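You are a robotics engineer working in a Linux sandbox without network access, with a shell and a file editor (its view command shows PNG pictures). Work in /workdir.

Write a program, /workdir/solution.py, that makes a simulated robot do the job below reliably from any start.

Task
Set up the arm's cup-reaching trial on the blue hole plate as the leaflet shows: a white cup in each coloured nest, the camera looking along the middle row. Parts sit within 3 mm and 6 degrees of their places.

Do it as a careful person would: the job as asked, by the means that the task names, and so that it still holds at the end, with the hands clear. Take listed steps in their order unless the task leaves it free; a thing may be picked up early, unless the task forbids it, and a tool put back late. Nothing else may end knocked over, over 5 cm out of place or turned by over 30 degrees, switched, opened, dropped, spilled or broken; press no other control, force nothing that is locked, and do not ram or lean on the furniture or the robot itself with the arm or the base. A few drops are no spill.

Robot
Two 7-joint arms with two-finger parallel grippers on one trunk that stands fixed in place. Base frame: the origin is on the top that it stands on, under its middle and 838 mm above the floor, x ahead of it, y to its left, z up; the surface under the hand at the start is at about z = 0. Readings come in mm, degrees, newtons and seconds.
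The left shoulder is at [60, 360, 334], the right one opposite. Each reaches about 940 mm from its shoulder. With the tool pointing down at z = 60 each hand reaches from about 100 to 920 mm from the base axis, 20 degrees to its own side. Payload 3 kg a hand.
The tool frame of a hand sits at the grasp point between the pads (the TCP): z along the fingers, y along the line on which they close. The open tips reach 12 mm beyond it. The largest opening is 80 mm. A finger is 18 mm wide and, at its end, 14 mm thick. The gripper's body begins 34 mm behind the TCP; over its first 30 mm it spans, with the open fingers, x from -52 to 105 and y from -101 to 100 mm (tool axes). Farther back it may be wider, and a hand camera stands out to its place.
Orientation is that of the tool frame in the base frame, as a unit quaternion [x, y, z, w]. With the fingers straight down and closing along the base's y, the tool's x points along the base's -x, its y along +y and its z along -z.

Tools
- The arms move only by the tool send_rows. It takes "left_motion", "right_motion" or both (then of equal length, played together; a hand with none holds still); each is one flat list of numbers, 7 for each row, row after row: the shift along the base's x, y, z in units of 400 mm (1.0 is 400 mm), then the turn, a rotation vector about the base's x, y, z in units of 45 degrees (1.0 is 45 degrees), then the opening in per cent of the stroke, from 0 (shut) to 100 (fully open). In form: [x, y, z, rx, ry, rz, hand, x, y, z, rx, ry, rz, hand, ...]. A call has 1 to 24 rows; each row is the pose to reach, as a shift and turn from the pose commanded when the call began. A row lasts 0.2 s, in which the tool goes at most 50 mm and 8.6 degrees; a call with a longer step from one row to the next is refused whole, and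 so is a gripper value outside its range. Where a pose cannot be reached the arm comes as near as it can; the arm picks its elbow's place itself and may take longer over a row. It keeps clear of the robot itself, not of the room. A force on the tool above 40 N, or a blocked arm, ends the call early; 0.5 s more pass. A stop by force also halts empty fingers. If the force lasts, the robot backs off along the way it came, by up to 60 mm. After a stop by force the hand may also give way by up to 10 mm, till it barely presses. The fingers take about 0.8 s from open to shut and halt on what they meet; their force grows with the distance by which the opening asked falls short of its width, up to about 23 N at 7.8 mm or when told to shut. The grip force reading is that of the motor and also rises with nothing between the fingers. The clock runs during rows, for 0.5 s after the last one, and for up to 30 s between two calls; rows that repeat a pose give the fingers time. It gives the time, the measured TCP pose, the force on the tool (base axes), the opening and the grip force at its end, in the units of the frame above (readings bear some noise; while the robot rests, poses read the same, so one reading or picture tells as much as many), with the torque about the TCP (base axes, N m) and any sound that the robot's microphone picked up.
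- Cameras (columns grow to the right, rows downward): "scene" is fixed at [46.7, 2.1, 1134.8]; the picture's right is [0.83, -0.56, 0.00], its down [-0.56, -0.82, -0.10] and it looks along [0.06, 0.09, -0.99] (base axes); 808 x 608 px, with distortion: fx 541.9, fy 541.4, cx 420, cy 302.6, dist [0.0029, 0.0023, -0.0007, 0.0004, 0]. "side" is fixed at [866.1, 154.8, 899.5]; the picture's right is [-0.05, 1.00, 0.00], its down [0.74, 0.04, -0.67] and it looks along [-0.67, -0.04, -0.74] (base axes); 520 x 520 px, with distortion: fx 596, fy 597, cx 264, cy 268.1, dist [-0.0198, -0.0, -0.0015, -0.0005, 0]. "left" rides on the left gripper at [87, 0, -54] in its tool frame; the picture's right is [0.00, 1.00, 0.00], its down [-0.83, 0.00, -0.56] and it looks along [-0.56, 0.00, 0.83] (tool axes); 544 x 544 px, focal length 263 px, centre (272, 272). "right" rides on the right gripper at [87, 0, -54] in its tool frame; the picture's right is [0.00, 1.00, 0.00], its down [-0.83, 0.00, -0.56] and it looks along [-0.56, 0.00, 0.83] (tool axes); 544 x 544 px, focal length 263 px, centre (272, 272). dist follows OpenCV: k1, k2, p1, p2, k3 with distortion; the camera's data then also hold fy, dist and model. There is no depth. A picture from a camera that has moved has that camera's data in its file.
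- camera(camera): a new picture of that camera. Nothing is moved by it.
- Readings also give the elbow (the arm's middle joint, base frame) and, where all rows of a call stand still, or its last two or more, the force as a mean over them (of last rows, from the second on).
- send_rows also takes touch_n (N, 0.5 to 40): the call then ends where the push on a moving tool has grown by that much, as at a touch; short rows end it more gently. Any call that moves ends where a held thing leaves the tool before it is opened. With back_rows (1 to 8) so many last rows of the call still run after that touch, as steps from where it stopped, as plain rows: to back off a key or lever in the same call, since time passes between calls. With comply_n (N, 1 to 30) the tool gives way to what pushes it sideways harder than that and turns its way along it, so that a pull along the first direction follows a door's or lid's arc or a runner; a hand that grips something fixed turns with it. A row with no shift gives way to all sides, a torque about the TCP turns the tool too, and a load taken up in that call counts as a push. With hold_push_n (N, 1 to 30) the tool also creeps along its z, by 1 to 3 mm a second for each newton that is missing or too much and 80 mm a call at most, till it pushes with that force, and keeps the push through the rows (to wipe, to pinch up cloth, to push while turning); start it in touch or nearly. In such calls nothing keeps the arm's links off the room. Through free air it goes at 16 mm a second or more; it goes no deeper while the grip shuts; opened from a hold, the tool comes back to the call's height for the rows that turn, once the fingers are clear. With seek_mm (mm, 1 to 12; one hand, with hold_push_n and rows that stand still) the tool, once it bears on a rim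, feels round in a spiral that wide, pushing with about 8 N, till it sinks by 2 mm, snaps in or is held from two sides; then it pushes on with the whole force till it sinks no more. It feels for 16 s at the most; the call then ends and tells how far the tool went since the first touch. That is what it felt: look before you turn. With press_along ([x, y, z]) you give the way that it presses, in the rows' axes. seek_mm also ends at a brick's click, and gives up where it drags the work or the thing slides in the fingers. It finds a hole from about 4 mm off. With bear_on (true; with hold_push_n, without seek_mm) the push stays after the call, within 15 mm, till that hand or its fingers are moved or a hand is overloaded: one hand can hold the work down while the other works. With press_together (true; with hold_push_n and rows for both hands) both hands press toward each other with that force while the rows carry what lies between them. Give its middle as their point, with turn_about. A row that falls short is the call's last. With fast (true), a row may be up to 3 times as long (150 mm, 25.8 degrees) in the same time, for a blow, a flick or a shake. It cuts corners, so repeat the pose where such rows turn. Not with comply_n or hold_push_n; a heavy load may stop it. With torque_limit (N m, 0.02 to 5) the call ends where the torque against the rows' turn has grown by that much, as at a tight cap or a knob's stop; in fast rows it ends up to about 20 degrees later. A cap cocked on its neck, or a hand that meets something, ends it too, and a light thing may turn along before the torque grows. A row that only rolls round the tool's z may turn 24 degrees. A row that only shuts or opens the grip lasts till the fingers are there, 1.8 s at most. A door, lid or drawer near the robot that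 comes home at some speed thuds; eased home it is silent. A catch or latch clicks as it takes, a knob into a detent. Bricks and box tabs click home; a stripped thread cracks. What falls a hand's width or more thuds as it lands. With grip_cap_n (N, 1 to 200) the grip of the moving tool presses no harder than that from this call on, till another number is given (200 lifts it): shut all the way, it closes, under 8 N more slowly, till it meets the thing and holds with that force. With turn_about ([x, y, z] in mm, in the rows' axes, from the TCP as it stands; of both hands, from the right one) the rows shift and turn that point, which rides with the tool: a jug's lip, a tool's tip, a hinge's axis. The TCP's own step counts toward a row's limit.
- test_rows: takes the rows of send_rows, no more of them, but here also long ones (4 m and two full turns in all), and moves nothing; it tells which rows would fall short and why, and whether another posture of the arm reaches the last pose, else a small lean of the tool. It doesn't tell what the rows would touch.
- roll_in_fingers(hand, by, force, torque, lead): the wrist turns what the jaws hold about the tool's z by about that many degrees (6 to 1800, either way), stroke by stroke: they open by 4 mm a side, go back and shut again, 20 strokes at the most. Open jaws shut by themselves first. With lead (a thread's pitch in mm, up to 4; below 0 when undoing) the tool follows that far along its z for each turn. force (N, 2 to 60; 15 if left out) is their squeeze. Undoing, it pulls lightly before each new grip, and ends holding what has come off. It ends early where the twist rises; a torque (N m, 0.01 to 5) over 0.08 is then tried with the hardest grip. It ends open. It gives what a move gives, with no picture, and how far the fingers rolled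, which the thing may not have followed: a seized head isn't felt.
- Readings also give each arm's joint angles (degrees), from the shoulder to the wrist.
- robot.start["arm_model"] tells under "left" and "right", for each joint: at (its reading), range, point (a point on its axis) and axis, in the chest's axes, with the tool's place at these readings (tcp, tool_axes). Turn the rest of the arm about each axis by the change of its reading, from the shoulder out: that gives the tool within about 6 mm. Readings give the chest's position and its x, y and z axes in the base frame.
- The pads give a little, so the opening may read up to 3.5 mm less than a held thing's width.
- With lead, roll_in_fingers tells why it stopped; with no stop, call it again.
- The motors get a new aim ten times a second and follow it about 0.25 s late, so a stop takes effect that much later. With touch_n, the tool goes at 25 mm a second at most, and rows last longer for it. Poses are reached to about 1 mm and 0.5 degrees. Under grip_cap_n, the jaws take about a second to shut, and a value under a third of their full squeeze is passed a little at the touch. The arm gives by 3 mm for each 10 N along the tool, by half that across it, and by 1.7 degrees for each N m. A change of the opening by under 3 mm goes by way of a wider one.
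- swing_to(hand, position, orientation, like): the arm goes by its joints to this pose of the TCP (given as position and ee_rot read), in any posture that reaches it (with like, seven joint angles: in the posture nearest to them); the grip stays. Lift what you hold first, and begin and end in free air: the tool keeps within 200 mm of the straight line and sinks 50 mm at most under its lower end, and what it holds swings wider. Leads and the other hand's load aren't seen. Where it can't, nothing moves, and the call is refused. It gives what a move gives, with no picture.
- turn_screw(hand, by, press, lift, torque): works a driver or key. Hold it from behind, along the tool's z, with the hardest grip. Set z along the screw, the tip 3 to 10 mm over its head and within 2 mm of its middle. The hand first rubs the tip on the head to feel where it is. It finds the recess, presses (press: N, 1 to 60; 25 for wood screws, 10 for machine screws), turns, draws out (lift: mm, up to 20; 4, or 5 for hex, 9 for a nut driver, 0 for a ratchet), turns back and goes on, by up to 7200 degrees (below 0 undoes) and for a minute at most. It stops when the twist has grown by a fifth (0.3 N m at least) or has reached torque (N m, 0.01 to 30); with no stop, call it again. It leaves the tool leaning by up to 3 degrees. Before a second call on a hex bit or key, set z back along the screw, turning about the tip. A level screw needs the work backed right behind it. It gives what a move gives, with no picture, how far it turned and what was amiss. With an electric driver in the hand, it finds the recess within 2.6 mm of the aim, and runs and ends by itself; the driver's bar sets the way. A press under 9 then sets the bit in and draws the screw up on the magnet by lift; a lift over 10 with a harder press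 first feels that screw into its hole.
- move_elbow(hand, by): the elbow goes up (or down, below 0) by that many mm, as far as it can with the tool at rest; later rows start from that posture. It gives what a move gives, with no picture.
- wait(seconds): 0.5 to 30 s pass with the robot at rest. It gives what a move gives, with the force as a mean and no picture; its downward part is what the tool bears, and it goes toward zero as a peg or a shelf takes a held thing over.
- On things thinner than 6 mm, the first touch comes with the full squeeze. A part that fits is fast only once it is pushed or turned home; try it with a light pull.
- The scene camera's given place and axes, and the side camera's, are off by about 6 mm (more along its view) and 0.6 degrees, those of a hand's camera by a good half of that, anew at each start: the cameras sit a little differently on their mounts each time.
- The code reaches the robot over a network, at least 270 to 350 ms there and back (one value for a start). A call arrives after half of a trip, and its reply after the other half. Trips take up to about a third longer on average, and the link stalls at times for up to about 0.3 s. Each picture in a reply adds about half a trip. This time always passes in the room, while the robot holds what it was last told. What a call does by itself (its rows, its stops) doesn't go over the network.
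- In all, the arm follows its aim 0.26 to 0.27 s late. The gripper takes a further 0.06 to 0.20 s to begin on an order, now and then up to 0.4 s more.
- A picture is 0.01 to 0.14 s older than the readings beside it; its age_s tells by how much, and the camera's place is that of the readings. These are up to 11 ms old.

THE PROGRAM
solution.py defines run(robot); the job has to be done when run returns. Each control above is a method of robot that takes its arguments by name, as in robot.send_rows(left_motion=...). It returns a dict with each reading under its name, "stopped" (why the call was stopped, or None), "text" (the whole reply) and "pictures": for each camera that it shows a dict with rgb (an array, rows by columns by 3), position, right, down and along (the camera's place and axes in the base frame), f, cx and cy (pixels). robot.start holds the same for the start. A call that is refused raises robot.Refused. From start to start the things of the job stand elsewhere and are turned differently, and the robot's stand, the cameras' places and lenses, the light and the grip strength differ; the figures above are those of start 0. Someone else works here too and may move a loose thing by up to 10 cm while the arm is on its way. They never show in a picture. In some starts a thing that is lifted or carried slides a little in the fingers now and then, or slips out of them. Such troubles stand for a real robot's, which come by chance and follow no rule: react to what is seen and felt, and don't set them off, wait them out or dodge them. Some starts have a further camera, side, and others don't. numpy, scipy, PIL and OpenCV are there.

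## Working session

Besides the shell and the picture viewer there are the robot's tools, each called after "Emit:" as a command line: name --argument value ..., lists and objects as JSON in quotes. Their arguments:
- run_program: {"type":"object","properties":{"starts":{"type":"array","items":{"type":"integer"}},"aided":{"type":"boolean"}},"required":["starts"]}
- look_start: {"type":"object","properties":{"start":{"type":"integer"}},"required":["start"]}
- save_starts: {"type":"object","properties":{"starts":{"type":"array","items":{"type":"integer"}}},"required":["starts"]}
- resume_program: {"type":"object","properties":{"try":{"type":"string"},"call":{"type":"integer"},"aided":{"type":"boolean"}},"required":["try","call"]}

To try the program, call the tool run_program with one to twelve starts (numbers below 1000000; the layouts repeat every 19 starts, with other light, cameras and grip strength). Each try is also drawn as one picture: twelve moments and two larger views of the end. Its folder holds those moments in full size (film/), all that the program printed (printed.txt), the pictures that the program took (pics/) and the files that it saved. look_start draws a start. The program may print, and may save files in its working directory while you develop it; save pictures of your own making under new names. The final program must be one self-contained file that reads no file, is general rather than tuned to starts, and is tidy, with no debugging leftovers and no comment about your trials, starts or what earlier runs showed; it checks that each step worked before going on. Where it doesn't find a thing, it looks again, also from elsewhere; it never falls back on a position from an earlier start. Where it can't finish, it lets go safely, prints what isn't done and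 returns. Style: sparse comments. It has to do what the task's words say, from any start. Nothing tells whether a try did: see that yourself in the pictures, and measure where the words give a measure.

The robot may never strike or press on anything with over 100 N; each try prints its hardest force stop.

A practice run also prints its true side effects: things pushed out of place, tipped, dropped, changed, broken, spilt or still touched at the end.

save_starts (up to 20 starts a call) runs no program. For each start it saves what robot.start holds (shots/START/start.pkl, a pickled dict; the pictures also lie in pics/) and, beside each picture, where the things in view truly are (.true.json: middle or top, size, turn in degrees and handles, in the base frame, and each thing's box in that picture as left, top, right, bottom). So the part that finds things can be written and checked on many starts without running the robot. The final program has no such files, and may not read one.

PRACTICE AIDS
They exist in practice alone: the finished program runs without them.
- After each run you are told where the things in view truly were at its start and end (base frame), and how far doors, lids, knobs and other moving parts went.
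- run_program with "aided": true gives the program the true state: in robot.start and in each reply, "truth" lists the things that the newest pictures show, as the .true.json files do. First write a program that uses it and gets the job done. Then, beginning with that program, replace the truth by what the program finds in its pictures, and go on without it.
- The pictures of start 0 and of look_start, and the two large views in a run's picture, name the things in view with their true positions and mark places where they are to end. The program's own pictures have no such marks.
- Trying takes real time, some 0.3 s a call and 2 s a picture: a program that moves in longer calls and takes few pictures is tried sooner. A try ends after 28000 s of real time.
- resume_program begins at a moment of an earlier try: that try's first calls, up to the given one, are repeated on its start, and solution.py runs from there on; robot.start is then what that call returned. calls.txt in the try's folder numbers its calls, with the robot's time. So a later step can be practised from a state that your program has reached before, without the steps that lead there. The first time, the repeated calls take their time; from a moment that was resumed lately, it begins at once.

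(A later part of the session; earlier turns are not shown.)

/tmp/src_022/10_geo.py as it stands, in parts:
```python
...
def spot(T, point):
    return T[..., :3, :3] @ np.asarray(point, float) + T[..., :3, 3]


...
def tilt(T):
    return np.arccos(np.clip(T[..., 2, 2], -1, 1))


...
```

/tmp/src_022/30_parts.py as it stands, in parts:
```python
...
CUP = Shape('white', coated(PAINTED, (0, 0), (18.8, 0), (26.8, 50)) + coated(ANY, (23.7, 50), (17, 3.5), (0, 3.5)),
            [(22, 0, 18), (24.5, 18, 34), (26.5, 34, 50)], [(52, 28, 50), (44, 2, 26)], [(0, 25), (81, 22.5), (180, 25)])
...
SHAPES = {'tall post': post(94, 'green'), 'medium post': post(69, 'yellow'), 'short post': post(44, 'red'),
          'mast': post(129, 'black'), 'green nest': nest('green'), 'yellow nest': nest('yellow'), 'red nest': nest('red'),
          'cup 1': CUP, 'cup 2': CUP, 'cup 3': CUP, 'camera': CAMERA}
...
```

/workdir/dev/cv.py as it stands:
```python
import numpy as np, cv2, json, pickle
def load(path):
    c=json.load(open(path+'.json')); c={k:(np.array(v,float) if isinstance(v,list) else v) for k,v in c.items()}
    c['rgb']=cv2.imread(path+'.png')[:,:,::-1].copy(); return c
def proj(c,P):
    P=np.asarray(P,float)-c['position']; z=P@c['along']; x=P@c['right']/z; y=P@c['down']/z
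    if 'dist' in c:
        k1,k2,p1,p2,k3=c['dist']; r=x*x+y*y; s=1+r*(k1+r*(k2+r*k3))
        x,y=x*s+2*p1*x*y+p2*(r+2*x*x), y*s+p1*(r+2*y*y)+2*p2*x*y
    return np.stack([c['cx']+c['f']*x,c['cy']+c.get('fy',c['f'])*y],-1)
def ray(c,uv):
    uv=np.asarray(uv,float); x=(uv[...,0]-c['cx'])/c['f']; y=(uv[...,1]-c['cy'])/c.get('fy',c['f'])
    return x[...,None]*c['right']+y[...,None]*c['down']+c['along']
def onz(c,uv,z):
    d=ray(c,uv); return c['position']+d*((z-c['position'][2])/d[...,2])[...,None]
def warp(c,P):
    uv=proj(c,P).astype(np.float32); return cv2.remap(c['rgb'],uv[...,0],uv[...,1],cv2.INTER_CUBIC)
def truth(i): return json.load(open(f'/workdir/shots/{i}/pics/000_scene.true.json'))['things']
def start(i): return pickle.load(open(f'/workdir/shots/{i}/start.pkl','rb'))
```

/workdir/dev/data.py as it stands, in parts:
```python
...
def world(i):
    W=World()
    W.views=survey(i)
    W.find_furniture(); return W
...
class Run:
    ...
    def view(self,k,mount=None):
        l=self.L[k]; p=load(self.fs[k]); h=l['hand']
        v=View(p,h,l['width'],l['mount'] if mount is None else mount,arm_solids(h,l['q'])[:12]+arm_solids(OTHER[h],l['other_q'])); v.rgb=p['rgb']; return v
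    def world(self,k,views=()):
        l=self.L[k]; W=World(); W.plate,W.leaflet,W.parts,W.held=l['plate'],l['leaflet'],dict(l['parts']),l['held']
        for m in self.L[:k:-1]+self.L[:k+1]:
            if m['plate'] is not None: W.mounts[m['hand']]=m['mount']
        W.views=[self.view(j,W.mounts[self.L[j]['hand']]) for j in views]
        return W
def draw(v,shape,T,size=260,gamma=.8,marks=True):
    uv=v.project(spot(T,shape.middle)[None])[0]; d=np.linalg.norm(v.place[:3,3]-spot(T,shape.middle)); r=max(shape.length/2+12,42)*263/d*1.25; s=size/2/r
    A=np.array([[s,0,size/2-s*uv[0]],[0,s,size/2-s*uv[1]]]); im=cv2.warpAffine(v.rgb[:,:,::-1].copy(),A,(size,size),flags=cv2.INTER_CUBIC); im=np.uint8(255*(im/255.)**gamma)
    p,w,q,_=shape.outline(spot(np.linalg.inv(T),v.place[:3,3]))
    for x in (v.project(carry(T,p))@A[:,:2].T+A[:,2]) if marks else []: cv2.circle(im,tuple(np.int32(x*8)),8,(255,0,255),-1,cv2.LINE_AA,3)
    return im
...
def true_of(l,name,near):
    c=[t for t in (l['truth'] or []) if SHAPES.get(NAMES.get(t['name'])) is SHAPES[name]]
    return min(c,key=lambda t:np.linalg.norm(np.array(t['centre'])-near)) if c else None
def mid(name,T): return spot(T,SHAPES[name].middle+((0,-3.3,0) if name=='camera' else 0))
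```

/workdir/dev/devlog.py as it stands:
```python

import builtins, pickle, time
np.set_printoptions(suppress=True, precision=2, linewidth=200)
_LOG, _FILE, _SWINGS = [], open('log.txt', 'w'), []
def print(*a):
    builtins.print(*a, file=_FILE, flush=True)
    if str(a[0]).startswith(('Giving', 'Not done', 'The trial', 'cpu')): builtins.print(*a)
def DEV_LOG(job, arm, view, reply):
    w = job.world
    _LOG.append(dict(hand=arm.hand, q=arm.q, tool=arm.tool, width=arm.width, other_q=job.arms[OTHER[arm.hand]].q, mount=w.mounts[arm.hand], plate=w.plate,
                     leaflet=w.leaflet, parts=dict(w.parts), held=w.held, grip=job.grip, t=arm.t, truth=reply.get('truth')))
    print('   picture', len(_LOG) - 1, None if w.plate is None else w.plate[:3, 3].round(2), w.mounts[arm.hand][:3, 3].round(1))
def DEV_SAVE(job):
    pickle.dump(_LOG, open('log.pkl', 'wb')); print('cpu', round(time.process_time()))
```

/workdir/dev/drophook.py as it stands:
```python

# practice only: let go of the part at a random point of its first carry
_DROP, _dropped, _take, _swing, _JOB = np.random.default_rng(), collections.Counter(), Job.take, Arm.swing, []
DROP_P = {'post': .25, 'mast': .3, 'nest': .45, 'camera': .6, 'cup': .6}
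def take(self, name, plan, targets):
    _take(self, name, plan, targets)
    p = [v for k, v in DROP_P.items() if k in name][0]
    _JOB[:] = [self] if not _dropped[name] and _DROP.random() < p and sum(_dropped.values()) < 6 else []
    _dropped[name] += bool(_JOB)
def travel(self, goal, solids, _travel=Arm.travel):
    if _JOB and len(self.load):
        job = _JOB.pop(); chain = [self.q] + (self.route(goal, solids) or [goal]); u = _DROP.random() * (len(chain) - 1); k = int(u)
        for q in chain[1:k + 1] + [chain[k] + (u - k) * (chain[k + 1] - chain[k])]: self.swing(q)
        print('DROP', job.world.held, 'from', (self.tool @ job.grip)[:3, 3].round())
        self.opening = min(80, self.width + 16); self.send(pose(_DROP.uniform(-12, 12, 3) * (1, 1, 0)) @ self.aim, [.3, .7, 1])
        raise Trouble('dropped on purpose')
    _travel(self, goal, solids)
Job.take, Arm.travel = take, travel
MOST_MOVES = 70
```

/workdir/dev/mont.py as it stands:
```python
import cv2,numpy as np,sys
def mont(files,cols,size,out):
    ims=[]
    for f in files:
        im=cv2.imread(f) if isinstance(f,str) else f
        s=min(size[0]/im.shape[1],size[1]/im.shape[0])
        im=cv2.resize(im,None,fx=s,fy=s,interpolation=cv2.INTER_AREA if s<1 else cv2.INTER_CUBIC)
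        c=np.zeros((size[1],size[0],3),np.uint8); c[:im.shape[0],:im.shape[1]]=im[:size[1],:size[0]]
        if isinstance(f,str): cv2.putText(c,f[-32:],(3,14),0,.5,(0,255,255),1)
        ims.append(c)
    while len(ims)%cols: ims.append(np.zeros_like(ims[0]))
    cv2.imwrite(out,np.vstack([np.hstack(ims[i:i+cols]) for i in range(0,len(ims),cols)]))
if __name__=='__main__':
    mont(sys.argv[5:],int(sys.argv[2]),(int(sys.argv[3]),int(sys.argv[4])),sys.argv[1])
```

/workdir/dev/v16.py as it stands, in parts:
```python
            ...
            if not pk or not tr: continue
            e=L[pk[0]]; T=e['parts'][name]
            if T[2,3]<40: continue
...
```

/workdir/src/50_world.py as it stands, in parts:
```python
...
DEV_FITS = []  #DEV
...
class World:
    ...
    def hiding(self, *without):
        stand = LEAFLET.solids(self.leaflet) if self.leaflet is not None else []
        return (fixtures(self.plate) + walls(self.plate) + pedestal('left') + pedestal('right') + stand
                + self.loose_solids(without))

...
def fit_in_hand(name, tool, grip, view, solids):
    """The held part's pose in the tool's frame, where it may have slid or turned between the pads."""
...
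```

```bash
cd /workdir/dev; export OMP_NUM_THREADS=1 OPENBLAS_NUM_THREADS=1; sed -i "s/e=L\[pk\[0\]\]; T=e\['parts'\]\[name\]/e=L[pk[0]]; T=e['parts'].get(name,np.eye(4))/" v16.py; python3 v16.py '01[678]_*' '02[2-5]_*' | tail -3; awk '/^MOVE cup 2 right 2.1/{n++} n>=1' ../runs/025_start165/log.txt | cut -c1-170 | head -42; grep -B5 "took another" ../runs/025_start159/log.txt | cut -c1-200; grep REFUSED ../runs/025*/log.txt
```

```text
025_start165 46 err [-1.  2.] seat err [0.1 0.4] lowered [0.1 0.7 5.9] found [ 0.59 -0.5   0.9   0.  ] pitch 30.0 inhand [ 0.9  0.  -0.3]
101 err 0.81 seat 0.28 lowered 0.55 err-seat-low 0.74 err-seat-found 0.5 err-seat-mean 0.55
[24 51 16  0  2  8]
MOVE cup 2 right 2.1 to [ 365. -100.  104.] 24 hold [ 0.  0. 37.] 30.0 open 66
  471s right swing  at [324.3 195.2 248.3] off [-0.2  0.4 -0.2] 0.3 w 80.0 F [-0.2, -0.8, 0.6] 
  473s right swing  at [262.9 339.6  97.2] off [ 0.   0.4 -0.1] 0.4 w 80.0 F [0.7, 0.7, -0.5] 
  474s right rows  at [263.1 339.5  97.3] off [0.2 0.3 0. ] 0.3 w 66.0 F [0.2, -0.8, -0.2] 
   picture 43 [310.19  10.39   0.  ] [-1.9 -2.5  8.7]
   track cup 2 0.53 [-0.  -0.8  0. ] <--
  479s right rows touch at [227.  346.1  37.6] off [-2.  -1.3  0.9] 0.3 w 66.0 F [-0.3, -0.7, -0.2] 
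  480s right rows touch at [229.7 348.1  37. ] off [-1.4 -0.7  1.3] 0.3 w 66.0 F [-0.3, 0.0, -0.4] 
  482s right rows grip_ at [229.7 348.2  37.1] off [-1.4 -0.6  1.4] 0.3 w 51.1 F [-0.4, 0.5, 1.3] 
  484s right rows  at [229.8 347.4  97.1] off [ 0.8 -0.   0.4] 0.3 w 51.1 F [-0.3, 0.1, 0.1] 
  487s right swing  at [352.6 139.  255.5] off [ 0.4 -0.3 -0.4] 0.2 w 51.1 F [-0.5, 0.0, -0.6] 
  489s right swing  at [ 366.1 -100.2  201.3] off [ 0.5 -0.7  0.2] 0.3 w 51.1 F [0.2, 0.2, -1.1] 
   picture 44 [310.19  10.39   0.  ] [-1.9 -2.5  8.7]
   in hand 0.23 0.32 [-3.7 -0.  -3.4] [ -0.  -12.7  -0. ]
  494s right rows touch at [ 360.  -101.   149.8] off [-0.1 -0.   0.9] 0.2 w 51.1 F [0.1, -0.9, -1.1] 
  494s right rows touch at [ 360.  -101.2  148.6] off [-0.2 -0.2  0.6] 0.2 w 51.1 F [-0.6, 0.2, -1.1] 
  498s right rows hold_ press at [ 360.2 -100.5  143. ] off [-0.   0.5 -5. ] 0.2 w 50.3 F [-0.2, 0.2, 2.9] 
   lowered [0.1 0.5 7.1]
  499s right rows  at [ 360.4 -101.5  181.8] off [ 0.2 -1.  -1.2] 0.0 w 50.3 F [0.1, -0.6, -0.6] 
  502s right swing  at [362.5 -94.9 195.5] off [-0.   0.2 -0.4] 0.3 w 50.3 F [-1.1, -0.9, -0.7] 
   picture 45 [310.19  10.38   0.  ] [-1.9 -2.5  8.8]
   in hand 0.33 0.37 [ 0.9  0.  -0.3] [0. 0. 0.]
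  506s right rows touch at [361.7 -93.9 149.2] off [-0.4  0.4  0.3] 0.2 w 50.3 F [0.2, 0.9, -0.7] 
  509s right rows hold_ press at [362.2 -93.6 141.8] off [ 0.1  0.7 -7.1] 0.2 w 50.5 F [0.3, -0.6, 2.6] 
   lowered [0.1 0.7 5.9]
  510s right rows grip_ at [361.4 -93.5 139.9] off [-0.8  0.1 -1.9] 0.0 w 80.0 F [-0.5, 0.1, 0.2] 
  512s right rows  at [ 370.7 -112.4  204.1] off [-1.1 -0.7 -2.6] 0.0 w 80.0 F [0.1, 0.0, 0.1] 
   picture 46 [310.19  10.38   0.  ] [-1.9 -2.5  8.8]
   track cup 3 0.56 [-0.1 -0.6  0. ] 
   track cup 2 0.59 [-0.5  0.9  0. ] <--
   track camera 0.36 [0.  1.2 0. ] 
   track cup 1 0.5 [-0.2 -0.2  0. ] 
  515s right swing  at [ 354.9 -135.   301.9] off [-0.1  0.  -0.1] 0.4 w 80.0 F [0.5, 0.0, 0.2] 
   picture 47 [310.18  10.38   0.  ] [-1.9 -2.5  8.8]
  519s right swing  at [ 369.9 -270.   302.2] off [-0.1 -0.   0.2] 0.1 w 80.0 F [0.6, 1.1, -0.2] 
   picture 48 [310.18  10.38   0.  ] [-1.9 -2.5  8.8]
  522s right swing  at [ 265.3 -135.5  302.1] off [ 0.3 -0.5  0.1] 0.2 w 80.0 F [-0.9, 0.7, 0.1] 
   picture 49 [310.18  10.38   0.  ] [-1.9 -2.5  8.8]
  526s right swing  at [219.9  44.7 301.8] off [-0.1 -0.3 -0.2] 0.4 w 80.0 F [0.6, -0.1, 0.4] 
   picture 50 [310.17  10.37   0.  ] [-1.9 -2.5  8.8]
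  530s right swing  at [ 395.1 -494.3  552.6] off [ 0.9  0.7 -0. ] 0.3 w 80.0 F [-0.8, 0.6, 0.5] 
  534s left swing  at [354.9  89.9 302. ] off [-0.1 -0.1 -0. ] 0.2 w 74.3 F [0.8, 0.1, 0.6] 
   track yellow nest 0.59 [-0.5  0.3  0. ] <--
   track tall post 0.53 [-0.3  0.   0. ] 
MOVE green nest right 2.9 to [ 365. -100.   84.] 24 hold [-2. -0. 21.] 30.0 open 66
  278s right swing  at [298.  -13.2 144.7] off [ 0.2 -0.   0.1] 0.2 w 80.0 F [0.5, 0.1, -0.3] 
  281s right swing  at [187.4 -42.   91.6] off [-0.2 -0.   0.8] 0.1 w 80.0 F [0.4, 0.2, -0.2] 
the right arm took another posture
../runs/025_start162/log.txt:REFUSED [-21. -33.  -1. 118.  -0.  95. -22.] [  1.  23.  -2. 135.  -1.  71.  -1.] it found no way there; nothing moved
```

```bash
cd /workdir/dev; export OMP_NUM_THREADS=1 OPENBLAS_NUM_THREADS=1; cat > v14.py <<'E'
from data import *
R=Run('025_start165'); ims=[]
for k in (44,45):
    l=R.L[k]; v=R.view(k); T=l['tool']@l['grip']; t=true_of(l,'cup 2',spot(T,CUP.middle)); print(k,t['centre'],t['tilt'],spot(T,CUP.middle),np.degrees(tilt(T)))
    ims+= [draw(v,CUP,T,480,marks=False),draw(v,CUP,T,480)]
cv2.imwrite('m1.png',np.vstack([np.hstack(ims[:2]),np.hstack(ims[2:])]))
E
python3 v14.py; cd ../runs; for f in 01[678]_*/log.txt 02*/log.txt; do awk -v f=${f%/*} '/^MOVE/{n=$2} /picture/{p=$2} /in hand/{print f,p,n,$0}' $f; done | python3 -c "
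import sys,re,numpy as np,collections
D=collections.defaultdict(list)
for l in sys.stdin:
    a=l.split(); x=[float(v) for v in re.findall(r'-?\d+\.?\d*',l.split('in hand')[1])]
    if len(x)<8: continue
    D[a[2]].append(x[0])
    if np.linalg.norm(x[2:5])>3.5 or abs(x[6])>4: print(l.strip()[:120])
for k,v in D.items(): print(k,len(v),np.percentile(v,[2,10,50,90]).round(2))
"
```

```text
44 [365.0, -100.0, 189.0] 0 [ 365.72 -100.35  189.19] 0.2821474597818412
45 [363.0, -96.0, 185.0] 10 [365.12 -99.4  188.6 ] 0.15254294761111917
017_start12 48 green    in hand 0.25 0.41 [-5.2  0.   5.4] [-0.  -1.4 -0. ]
017_start15 49 mast    in hand 0.47 0.61 [-1.6  0.   3.8] [-0.   1.5  0. ]
017_start15 50 mast    in hand 0.46 0.57 [ 0.1 -0.  -4.2] [-0.   0.8 -0. ]
018_start111 46 camera    in hand 0.29 0.45 [-2.4  0.   2.9] [-0.  -0.2 -0. ]
021_start17 10 medium    in hand 0.04 0.52 [-0.5  0.  21.6] [ 0.  -0.4  0. ]
021_start17 52 cup    in hand 0.05 0.35 [-3.9  0.   7.4] [ 0.  -5.8  0. ]
022_start116 77 mast    in hand 0.5 0.59 [-2.5  0.   4. ] [0.  0.7 0. ]
022_start123 10 tall    in hand 0.25 0.35 [ 3.1 -0.   5.7] [ 0.  13.2 -0. ]
023_start114 61 cup    in hand 0.24 0.44 [-0.  -0.   4.1] [ 0.  -0.6 -0. ]
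024_start145 71 red    in hand 0.43 0.6 [-5.7  0.  -8.7] [ 0.  33.4 -0. ]
024_start145 72 red    in hand 0.09 0.43 [ 3.  -0.  11.7] [ -0.  -31.8   0. ]
025_start139 51 cup    in hand 0.21 0.44 [0.3 0.  3.5] [ 0.  -1.5  0. ]
025_start161 16 medium    in hand 0.07 0.63 [-6.6  0.  28.7] [ 0.  -0.4 -0. ]
025_start163 10 tall    in hand 0.3 0.4 [-2.4  0.   6.4] [-0.   7.2  0. ]
025_start163 31 camera    in hand 0.37 0.47 [-2.8 -0.   2.7] [ 0.2 -2.   0.1]
025_start165 44 cup    in hand 0.23 0.32 [-3.7 -0.  -3.4] [ -0.  -12.7  -0. ]
tall 47 [0.25 0.33 0.48 0.6 ]
medium 43 [0.07 0.36 0.51 0.6 ]
short 45 [0.35 0.37 0.52 0.59]
mast 35 [0.19 0.33 0.59 0.7 ]
red 37 [0.33 0.45 0.54 0.6 ]
yellow 43 [0.31 0.43 0.54 0.62]
green 34 [0.35 0.44 0.52 0.6 ]
camera 54 [0.25 0.32 0.39 0.52]
cup 91 [0.23 0.34 0.43 0.5 ]
```

View /workdir/dev/m1.png

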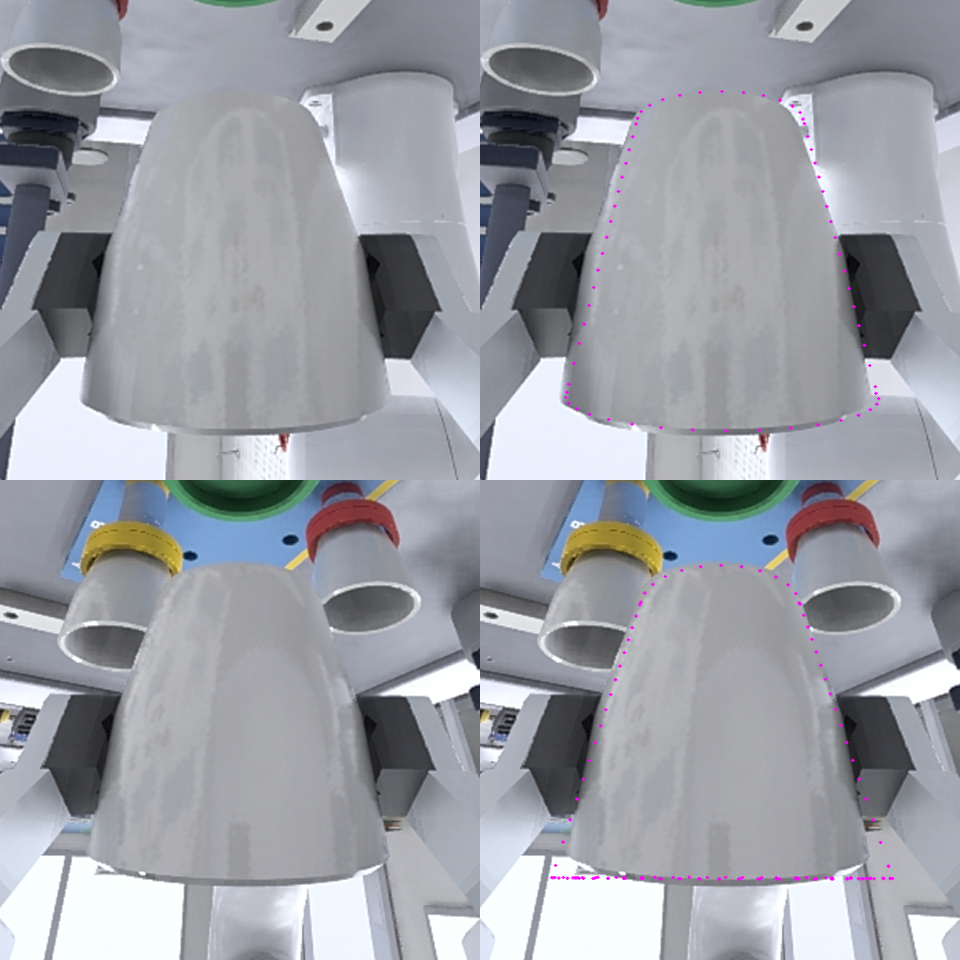

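```bash
cd /workdir/dev; export OMP_NUM_THREADS=1 OPENBLAS_NUM_THREADS=1; cat > v17.py <<'E'
"""in-hand fits against truth: v17.py out.pkl runs..."""
from data import *
import data
rows=[]
for d in sorted(sum([glob.glob('/workdir/runs/'+p) for p in sys.argv[2:]],[])):
    if not os.path.exists(d+'/log.pkl'): continue
    R=Run(os.path.basename(d))
    if len(R.fs)!=len(R.L): continue
    for k,l in enumerate(R.L):
        n=l['held']
        if not n or not l['truth'] or (k and R.L[k-1]['held']): continue
        T0=l['tool']@l['grip']; t=true_of(l,n,mid(n,T0))
        if t is None: continue
        W=R.world(k); T=l['tool']@fit_in_hand(n,l['tool'],l['grip'],R.view(k),W.hiding())
        if np.degrees(tilt(T0))>15: continue
        e=lambda T:(l['tool'][:3,:3].T@(spot(T,SHAPES[n].middle)+(T[:3,:3]@[0,-3.3,0] if n=='camera' else 0)-t['centre']),np.degrees(tilt(T))-t['tilt'])
        rows.append((os.path.basename(d),k,n,e(T0),e(T),DEV_FITS[0][1],DEV_FITS[1][1]))
pickle.dump(rows,open(sys.argv[1],'wb'))
E
cat > v18.py <<'E'
import pickle,sys,numpy as np
np.set_printoptions(suppress=True,precision=1)
rows=sum([pickle.load(open(f,'rb')) for f in sys.argv[1:]],[])
for kind in ('post','mast','nest','camera','cup'):
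    r=[x for x in rows if kind in x[2]]; E=np.array([[*x[4][0],x[4][1]] for x in r]); E0=np.array([[*x[3][0],x[3][1]] for x in r]); ok=(np.abs(E).max(1)<3.5)&(np.abs(E0).max(1)<3.5)
    print(kind,len(r),'before',np.sqrt((E0[ok]**2).mean(0)).round(2).tolist(),'after',np.sqrt((E[ok]**2).mean(0)).round(2).tolist(),'score',np.percentile([x[5] for x in r],[5,20,50]).round(2).tolist())
for x in rows:
    if max(np.abs(x[4][0]).max(),abs(x[4][1]))>3.5 or np.abs(x[3][0]).max()>3.5: print(x[0],x[1],x[2],'prior',x[3][0],round(x[3][1]),'fit',x[4][0],round(x[4][1]),round(x[5],2),round(x[6],2))
E
(python3 v17.py /tmp/a0.pkl '018_*' '02[0-2]_*' & python3 v17.py /tmp/b0.pkl '02[3-5]_*'; wait); python3 v18.py /tmp/a0.pkl /tmp/b0.pkl
```

```text
post 84 before [0.66, 0.36, 0.4, 0.53] after [0.71, 0.36, 0.43, 0.51] score [0.3, 0.43, 0.53]
mast 25 before [0.62, 0.43, 0.54, 0.38] after [0.94, 0.43, 0.47, 0.44] score [0.29, 0.47, 0.61]
nest 79 before [0.79, 0.35, 0.49, 0.74] after [1.05, 0.35, 0.61, 0.73] score [0.43, 0.49, 0.54]
camera 39 before [0.58, 0.45, 0.67, 0.9] after [0.66, 0.45, 0.66, 0.81] score [0.29, 0.34, 0.39]
cup 74 before [0.61, 0.42, 0.55, 0.23] after [0.81, 0.42, 0.47, 0.48] score [0.3, 0.38, 0.44]
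018_start113 22 mast prior [ 1.3 -0.7 -0. ] 0 fit [-6.5 -0.7 -4.7] 0 0.31 0.41
022_start116 77 mast prior [ 0.4 -0.6  1. ] 0 fit [-2.6 -0.6  5.6] 1 0.5 0.59
022_start123 10 tall post prior [-0.3  1.7 -0.5] -1 fit [-7.5  1.7  8.3] 12 0.26 0.35
023_start114 61 cup 3 prior [-0.9  0.2 -4. ] 0 fit [-0.7  0.2  0. ] 1 0.24 0.44
024_start145 71 red nest prior [-0.1  0.4  0.1] 0 fit [-13.6   0.4  -7.9] 33 0.43 0.62
025_start139 51 cup 2 prior [ 0.  -0.2 -5. ] 0 fit [ 1.  -0.2 -1.5] 2 0.21 0.44
025_start161 16 medium post prior [  6.8   0.1 -28. ] 0 fit [0.4 0.1 0.7] 1 0.06 0.63
025_start163 10 tall post prior [-0.3  1.4 -0.3] 0 fit [-10.3   1.4   9.1] 13 0.29 0.41
025_start165 44 cup 2 prior [ 0.4  0.5 -0.5] 0 fit [ 1.8  0.5 -6.1] 13 0.23 0.32
```

```bash
cd /workdir; ls; wc -l src/*.py; cat dev/build.sh
```

```text
data
dev
pics
runs
shots
solution.py
src
start0
  213 src/10_geo.py
  184 src/20_arm.py
  152 src/30_parts.py
  146 src/40_vision.py
  153 src/45_fit.py
  254 src/50_world.py
  237 src/60_plan.py
  463 src/70_job.py
 1802 total
#!/bin/bash
# build.sh dev|drop|final
cd /workdir
case $1 in
final) cat src/*.py | grep -v '#DEV$' > solution.py;;
drop) cat src/*.py dev/devlog.py dev/drophook.py > solution.py;;
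corner) cat src/*.py dev/devlog.py dev/cornerhook.py > solution.py;;
*) cat src/*.py dev/devlog.py > solution.py;;
esac
python3 -c "import ast;ast.parse(open('/workdir/solution.py').read())" && wc -l solution.py
```

```bash
cd /workdir; cat src/50_world.py
```

```text
# ---------------------------------------------------------------- what is known of the table

SURE, DOUBTFUL, GONE = .48, .3, .22
PLAIN_LENS = .15
DEV_FITS = []  #DEV


def lens_solids(name, T):
    return LENS.solids(T @ LENS_MOUNT) if name == 'camera' else []


def part_solids(name, T):
    return SHAPES[name].solids(T) + lens_solids(name, T)


def part_balls(name):
    if name != 'camera':
        return SHAPES[name].balls
    return np.vstack([CAMERA.balls, np.c_[carry(LENS_MOUNT, LENS.balls[:, :3]), LENS.balls[:, 3]]])


def aligned(T, axis, pivot):
    """T turned the short way about a point of its own, so that its z lies along the axis."""
    return pose(spot(T, pivot), Rot.align_vectors([axis], [T[:3, 2]])[0].as_matrix() @ T[:3, :3]) @ pose(-pivot)


def alike(shape, A, B, shift, lean):
    return np.linalg.norm(spot(A - B, shape.middle)) < shift and A[:3, 2] @ B[:3, 2] > np.cos(lean)


def dark_area(T, headings, views, solids):
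    """For each heading of the lens: how much of it shows dark, less what should and does not."""
    mounts = spin(2, headings) @ LENS_MOUNT
    points = carry(mounts, LENS.skin).reshape(-1, 3)
    normals = carry(pose(R=mounts[:, :3, :3]), LENS.skin_normals * np.hypot(*LENS.skin[:, :2].T)[:, None]).reshape(-1, 3)
    total, placed = 0, carry(T, points)
    for view in views:
        eye = spot(np.linalg.inv(T), view.place[:3, 3])
        area = (normals * unit(eye - points)).sum(-1).clip(0) * CAMERA.in_sight(points, eye) * in_plain_view(view, placed, solids)
        total += view.weight(T[:3, 3]) * area * (view.sample(view.paints['black'], placed) - .4 * view.sample(view.open, placed))
    return total.reshape(len(headings), -1).sum(1) / 100


def fit_lens(T, views, solids, within=180):
    """Turns the trial camera about its axis to where its lens is seen, and tells how plainly it is."""
    headings = rad(np.linspace(-within, within, 49))
    areas = dark_area(T, headings, views, solids)
    T, headings = T @ spin(2, headings[areas.argmax()]), rad(np.arange(-10, 10.1, .5))
    seen = glimpses(LENS, T @ LENS_MOUNT, views, solids + CAMERA.solids(T))
    lenses = T @ spin(2, headings) @ LENS_MOUNT
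    scores = match(LENS, seen, lenses, 1) + match(LENS, seen, lenses) - headings ** 2
    return T @ spin(2, headings[scores.argmax()]), areas.max()


class World:
    def __init__(self):
        self.plate = self.leaflet = None
        self.mounts = {hand: np.eye(4) for hand in SIDE}
        self.parts, self.views, self.sightings = {}, [], []
        self.held, self.trapped, self.mirages = None, None, []

    def missing(self):
        return [name for name in SHAPES if name not in self.parts and name != self.held]

    def loose_solids(self, without):
        return [solid for name, T in self.parts.items() if name not in without for solid in part_solids(name, T)]

    def solids(self, *without):
        """Everything in the way of an arm. What has not been found yet is given ample room."""
        if self.plate is None:
            return TRUNK + walls(pose((210, 60, 0)), 470) + [box((-900, -900, -200), (1100, 900, 268))]
        stand = LEAFLET.solids(self.leaflet) if self.leaflet is not None else [box((130, -400, 0), (500, 400, 268), self.plate)]
        return fixtures(self.plate) + walls(self.plate) + stand + self.loose_solids(without)

    def hiding(self, *without):
        stand = LEAFLET.solids(self.leaflet) if self.leaflet is not None else []
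        return (fixtures(self.plate) + walls(self.plate) + pedestal('left') + pedestal('right') + stand
                + self.loose_solids(without))

    def seat(self, step):
        return self.plate @ pose(STEPS[step][1])

    def seats(self, name):
        return [self.seat(step) for step, (kind, _) in enumerate(STEPS) if name.startswith(kind)]

    def seat_near(self, name, T):
        return next((seat for seat in self.seats(name) if np.linalg.norm(gap(T, seat)[0]) < 6), None)

    def clutter(self, *without):
        berth = [ball(100, T[:3, 3]) for name, T in self.parts.items() if name == self.trapped and name not in without]
        return TRUNK + pedestal('left') + pedestal('right') + LEAFLET.solids(self.leaflet) + self.loose_solids(without) + berth

    def trial(self):
        return [rod(27, 0, 80, self.seat(step)) for step in range(len(STEPS))]

    def open_ground(self, radius):
        """Level places of this radius on the table and on the plate."""
        grid = level_grid(np.arange(-180, 200, 15), np.arange(-375, 380, 15), 0).reshape(-1, 3)
        on_plate = (np.abs(grid[:, :2]) < (80 - radius, 135 - radius)).all(1)
        on_table = distance(fittings(np.eye(4)), grid) > radius
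        return carry(self.plate, np.vstack([grid[on_plate] + DECK * UP, grid[on_table]]))

    def occupant(self, step):
        """The part that sits in this step's place as it should, or None."""
        for name, T in self.parts.items():
            shift, twist = gap(self.seat(step), T)
            if (name.startswith(STEPS[step][0]) and np.linalg.norm(shift) < 2.6 and tilt(T) < rad(4)
                    and (name != 'camera' or abs(twist[2]) < rad(3.25))):
                return name

    def placed(self):
        return [self.occupant(step) for step in range(len(STEPS))]

    def unplaced(self):
        return [name for name in self.tops() if name not in self.placed()]

    def tops(self):
        return [name for name, T in self.parts.items() if not self.covered(T)]

    def stack(self, name):
        return [other for other, T in self.parts.items() if np.hypot(*gap(T, self.parts[name])[0][:2]) < 5]

    def floor(self, shape, T):
        """The height of the foot of a part that stands here: on the table, on the plate or a rail, or in a hole."""
        raised_ground = distance(fixtures(self.plate), T[:3, 3] * (1, 1, 0) + 10 * UP) < 0
        in_hole = np.hypot(*(carry(self.plate, ALL_HOLES) - T[:3, 3])[:, :2].T).min() < 4
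        return DECK * raised_ground - shape.peg * in_hole

    def calibrate(self, views):
        for view in views:
            holes = spot_holes(view, self.plate)
            if len(holes) > 2:
                self.sightings.append((view.hand, view.given, view.optics, holes))
        self.plate, self.mounts = fit_mounts(self.sightings, self.plate)
        for view in self.views + views:
            view.place = view.given @ self.mounts[view.hand]

    def find_furniture(self):
        if self.plate is None:
            self.plate = rough_plate(self.views)
            for _ in range(2 if self.plate is not None else 0):
                self.sightings = []
                self.calibrate(self.views)
            if len(self.sightings) < 3:
                self.plate = None
        if self.plate is not None:
            T, score = find_leaflet(self.views, self.plate)
            self.leaflet = T if score > DOUBTFUL else self.leaflet

    def fit(self, name, T, solids):
        """The best pose near T and its score. A part that is nearly upright is also tried as standing level."""
        shape = SHAPES[name]
        fits = [refine(shape, T, self.views, solids, loose(T, 4, 8))]
        T = fits[0][0]
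        if tilt(T) < rad(16):
            fits, T = fits[:int(tilt(T) > rad(8))], aligned(T, UP, shape.middle)
            seat = self.seat_near(name, T)
            drop = (self.floor(shape, T) if seat is None else seat[2, 3]) - T[2, 3]
            fits.append(refine(shape, raised(T, drop * (abs(drop) < (7 if seat is None else 3))), self.views, solids, FLAT[:2], (1, 0)))
        return max((self.weigh(name, *fit, solids) for fit in fits), key=lambda fit: fit[1])

    def weigh(self, name, T, score, solids):
        """A pose counts for less where it floats, sinks in, leans oddly, is hardly in view or has misled before."""
        shape, views = SHAPES[name], self.views
        if name == 'camera':
            T, area = fit_lens(T, views, solids)
            score += np.clip(.2 * (area - .2), -.1, .05)
        points = part_balls(name)[:, :3]
        points = points[points[:, 2] >= shape.peg] if tilt(T) < .1 and T[2, 3] > 2 else points
        adrift = abs(distance(solids, carry(T, points)).min()) * (self.seat_near(name, T) is None)
        odd = min(abs(tilt(T) - rad(lean)) for lean, _ in shape.rests) > rad(7)
        sights = sum(weight * view.sample(view.open, carry(T, edge)).mean() for view, weight, edge, *_ in glimpses(shape, T, views, solids))
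        mirages = sum(other is shape and alike(shape, T, mirage, 15, rad(30)) for other, mirage in self.mirages)
        return T, (score + .03 * (tilt(T) < .01) - .03 * odd - min(.03 * max(adrift - 2, 0), .2)
                   - .2 * max(1.6 - sights, 0) - .05 * mirages)

    def find(self, name, hints, least):
        solids, best = self.hiding(), (None, least)
        guesses = likely_poses(SHAPES[name], self.views, self.plate, self.seats(name), solids)
        for k, T in enumerate(itertools.chain(hints, itertools.islice(guesses, 14))):
            if k > 2 and best[1] > SURE:
                break
            best = max(best, self.fit(name, T, solids), key=lambda fit: fit[1])
        if best[0] is not None:
            self.parts[name] = best[0]
            print('found', name, round(best[1], 2), spot(best[0], SHAPES[name].middle).round(1), np.degrees(tilt(best[0])).round())  #DEV

    def search(self, least):
        """Checks the known parts in the last survey's pictures, top ones first, then looks for the others, plain ones first."""
        wanted = {name: [] for name in self.missing()}
        mistakable = {SHAPES[name].paint for name in wanted}
        for name in reversed([name for name in SHAPES if name in self.parts]):
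            known = self.parts[name]
            if not self.covered(known):
                T, score = self.fit(name, known, self.hiding(name))
                print('again', name, round(score, 2), spot(T - known, SHAPES[name].middle).round(1), np.degrees(gap(known, T)[1]).round())  #DEV
                if score < (.4 if SHAPES[name].paint in mistakable else DOUBTFUL):
                    wanted[name] = [self.parts.pop(name)]
                elif not alike(SHAPES[name], known, T, 3, rad(6)) or name == 'camera' and T[:3, 1] @ known[:3, 1] < np.cos(rad(4)):
                    self.parts[name] = T
        for bar, (name, hints) in itertools.product((SURE, least), wanted.items()):
            if name not in self.parts and hints and self.covered(hints[0]):
                self.parts[name] = hints[0]
            elif name not in self.parts:
                self.find(name, hints, bar)

    def covered(self, T):
        """Whether another part rests on top of the one at T."""
        return any(np.hypot(*gap(T, other)[0][:2]) < 5 and other[2, 3] > T[2, 3] + 10 for other in self.parts.values())

    def track(self, name, view, must_see):
        """Where a close picture shows a known part, with the score, which is None if it is hardly in view."""
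        shape, T = SHAPES[name], self.parts[name]
        solids = self.hiding(name) + lens_solids(name, T)
        seen = glimpses(shape, T, [view], solids)
        whole = len(shape.outline(spot(np.linalg.inv(T), view.place[:3, 3]))[0])
        share = sum(weight * view.sample(view.open, carry(T, edge)).sum() for _, weight, edge, *_ in seen) / whole
        if share < (.25 if must_see else .7):
            return T, None
        freedoms = FLAT[:2 if tilt(T) < rad(3) else 3] * 1.5
        found, score = refine(shape, T, [view], solids, freedoms, (1, 0), .004)
        return (found, score) if alike(shape, T, found, 3, rad(5)) else refine(shape, found, [view], solids, freedoms, trust=.002)

    def lose(self, name):
        self.mirages.append((SHAPES[name], self.parts.pop(name)))


def fit_in_hand(name, tool, grip, view, solids):
    """The held part's pose in the tool's frame, where it may have slid or turned between the pads."""
    shape, T = SHAPES[name], tool @ grip
    (x, y, z), middle = tool[:3, :3].T, spot(T, shape.middle)
    freedoms = np.array([np.r_[x, 0, 0, 0], np.r_[z, 0, 0, 0], np.r_[np.cross(y, middle - tool[:3, 3]) * rad(1), y]])

    def fit(start, doubts, levels):
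        return refine(shape, start, [view], solids + lens_solids(name, start), freedoms * np.c_[doubts], levels, .012)

    best, score = fit(T, [1, .7, .8], (1, 0))
    bar, seen = max(score + .09, DOUBTFUL), glimpses(shape, T, [view], solids + lens_solids(name, T))
    DEV_FITS[:] = (best, score), (best, 0)  #DEV
    for angle in (0, -15, 15, -30, 30):
        starts = nudged(T, middle, level_grid(np.arange(-32, 33, 4), np.arange(-8, 37, 4), angle).reshape(-1, 3) @ freedoms)
        starts = starts[distance(shape.solids(np.eye(4)), spot(np.linalg.inv(starts), tool[:3, 3])) < 9]
        odds = match(shape, seen, starts, 2) - .003 * np.linalg.norm(spot(starts - T, shape.middle), axis=1)
        slid, score = fit(starts[odds.argmax()], [3, 3, 6 if angle else 2], (2, 1, 0))
        end_on = abs(unit(view.place[:3, 3] - middle) @ slid[:3, 2]) > np.cos(rad(18))
        if score > DEV_FITS[1][1] and not (angle and end_on): DEV_FITS[1] = slid, score  #DEV
        if score > bar and not (angle and end_on):
            best, bar = slid, score + .03
    if name == 'camera':
        turned, area = fit_lens(best, [view], solids, 15)
        best = turned if area > PLAIN_LENS else best
    return np.linalg.inv(tool) @ best
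```

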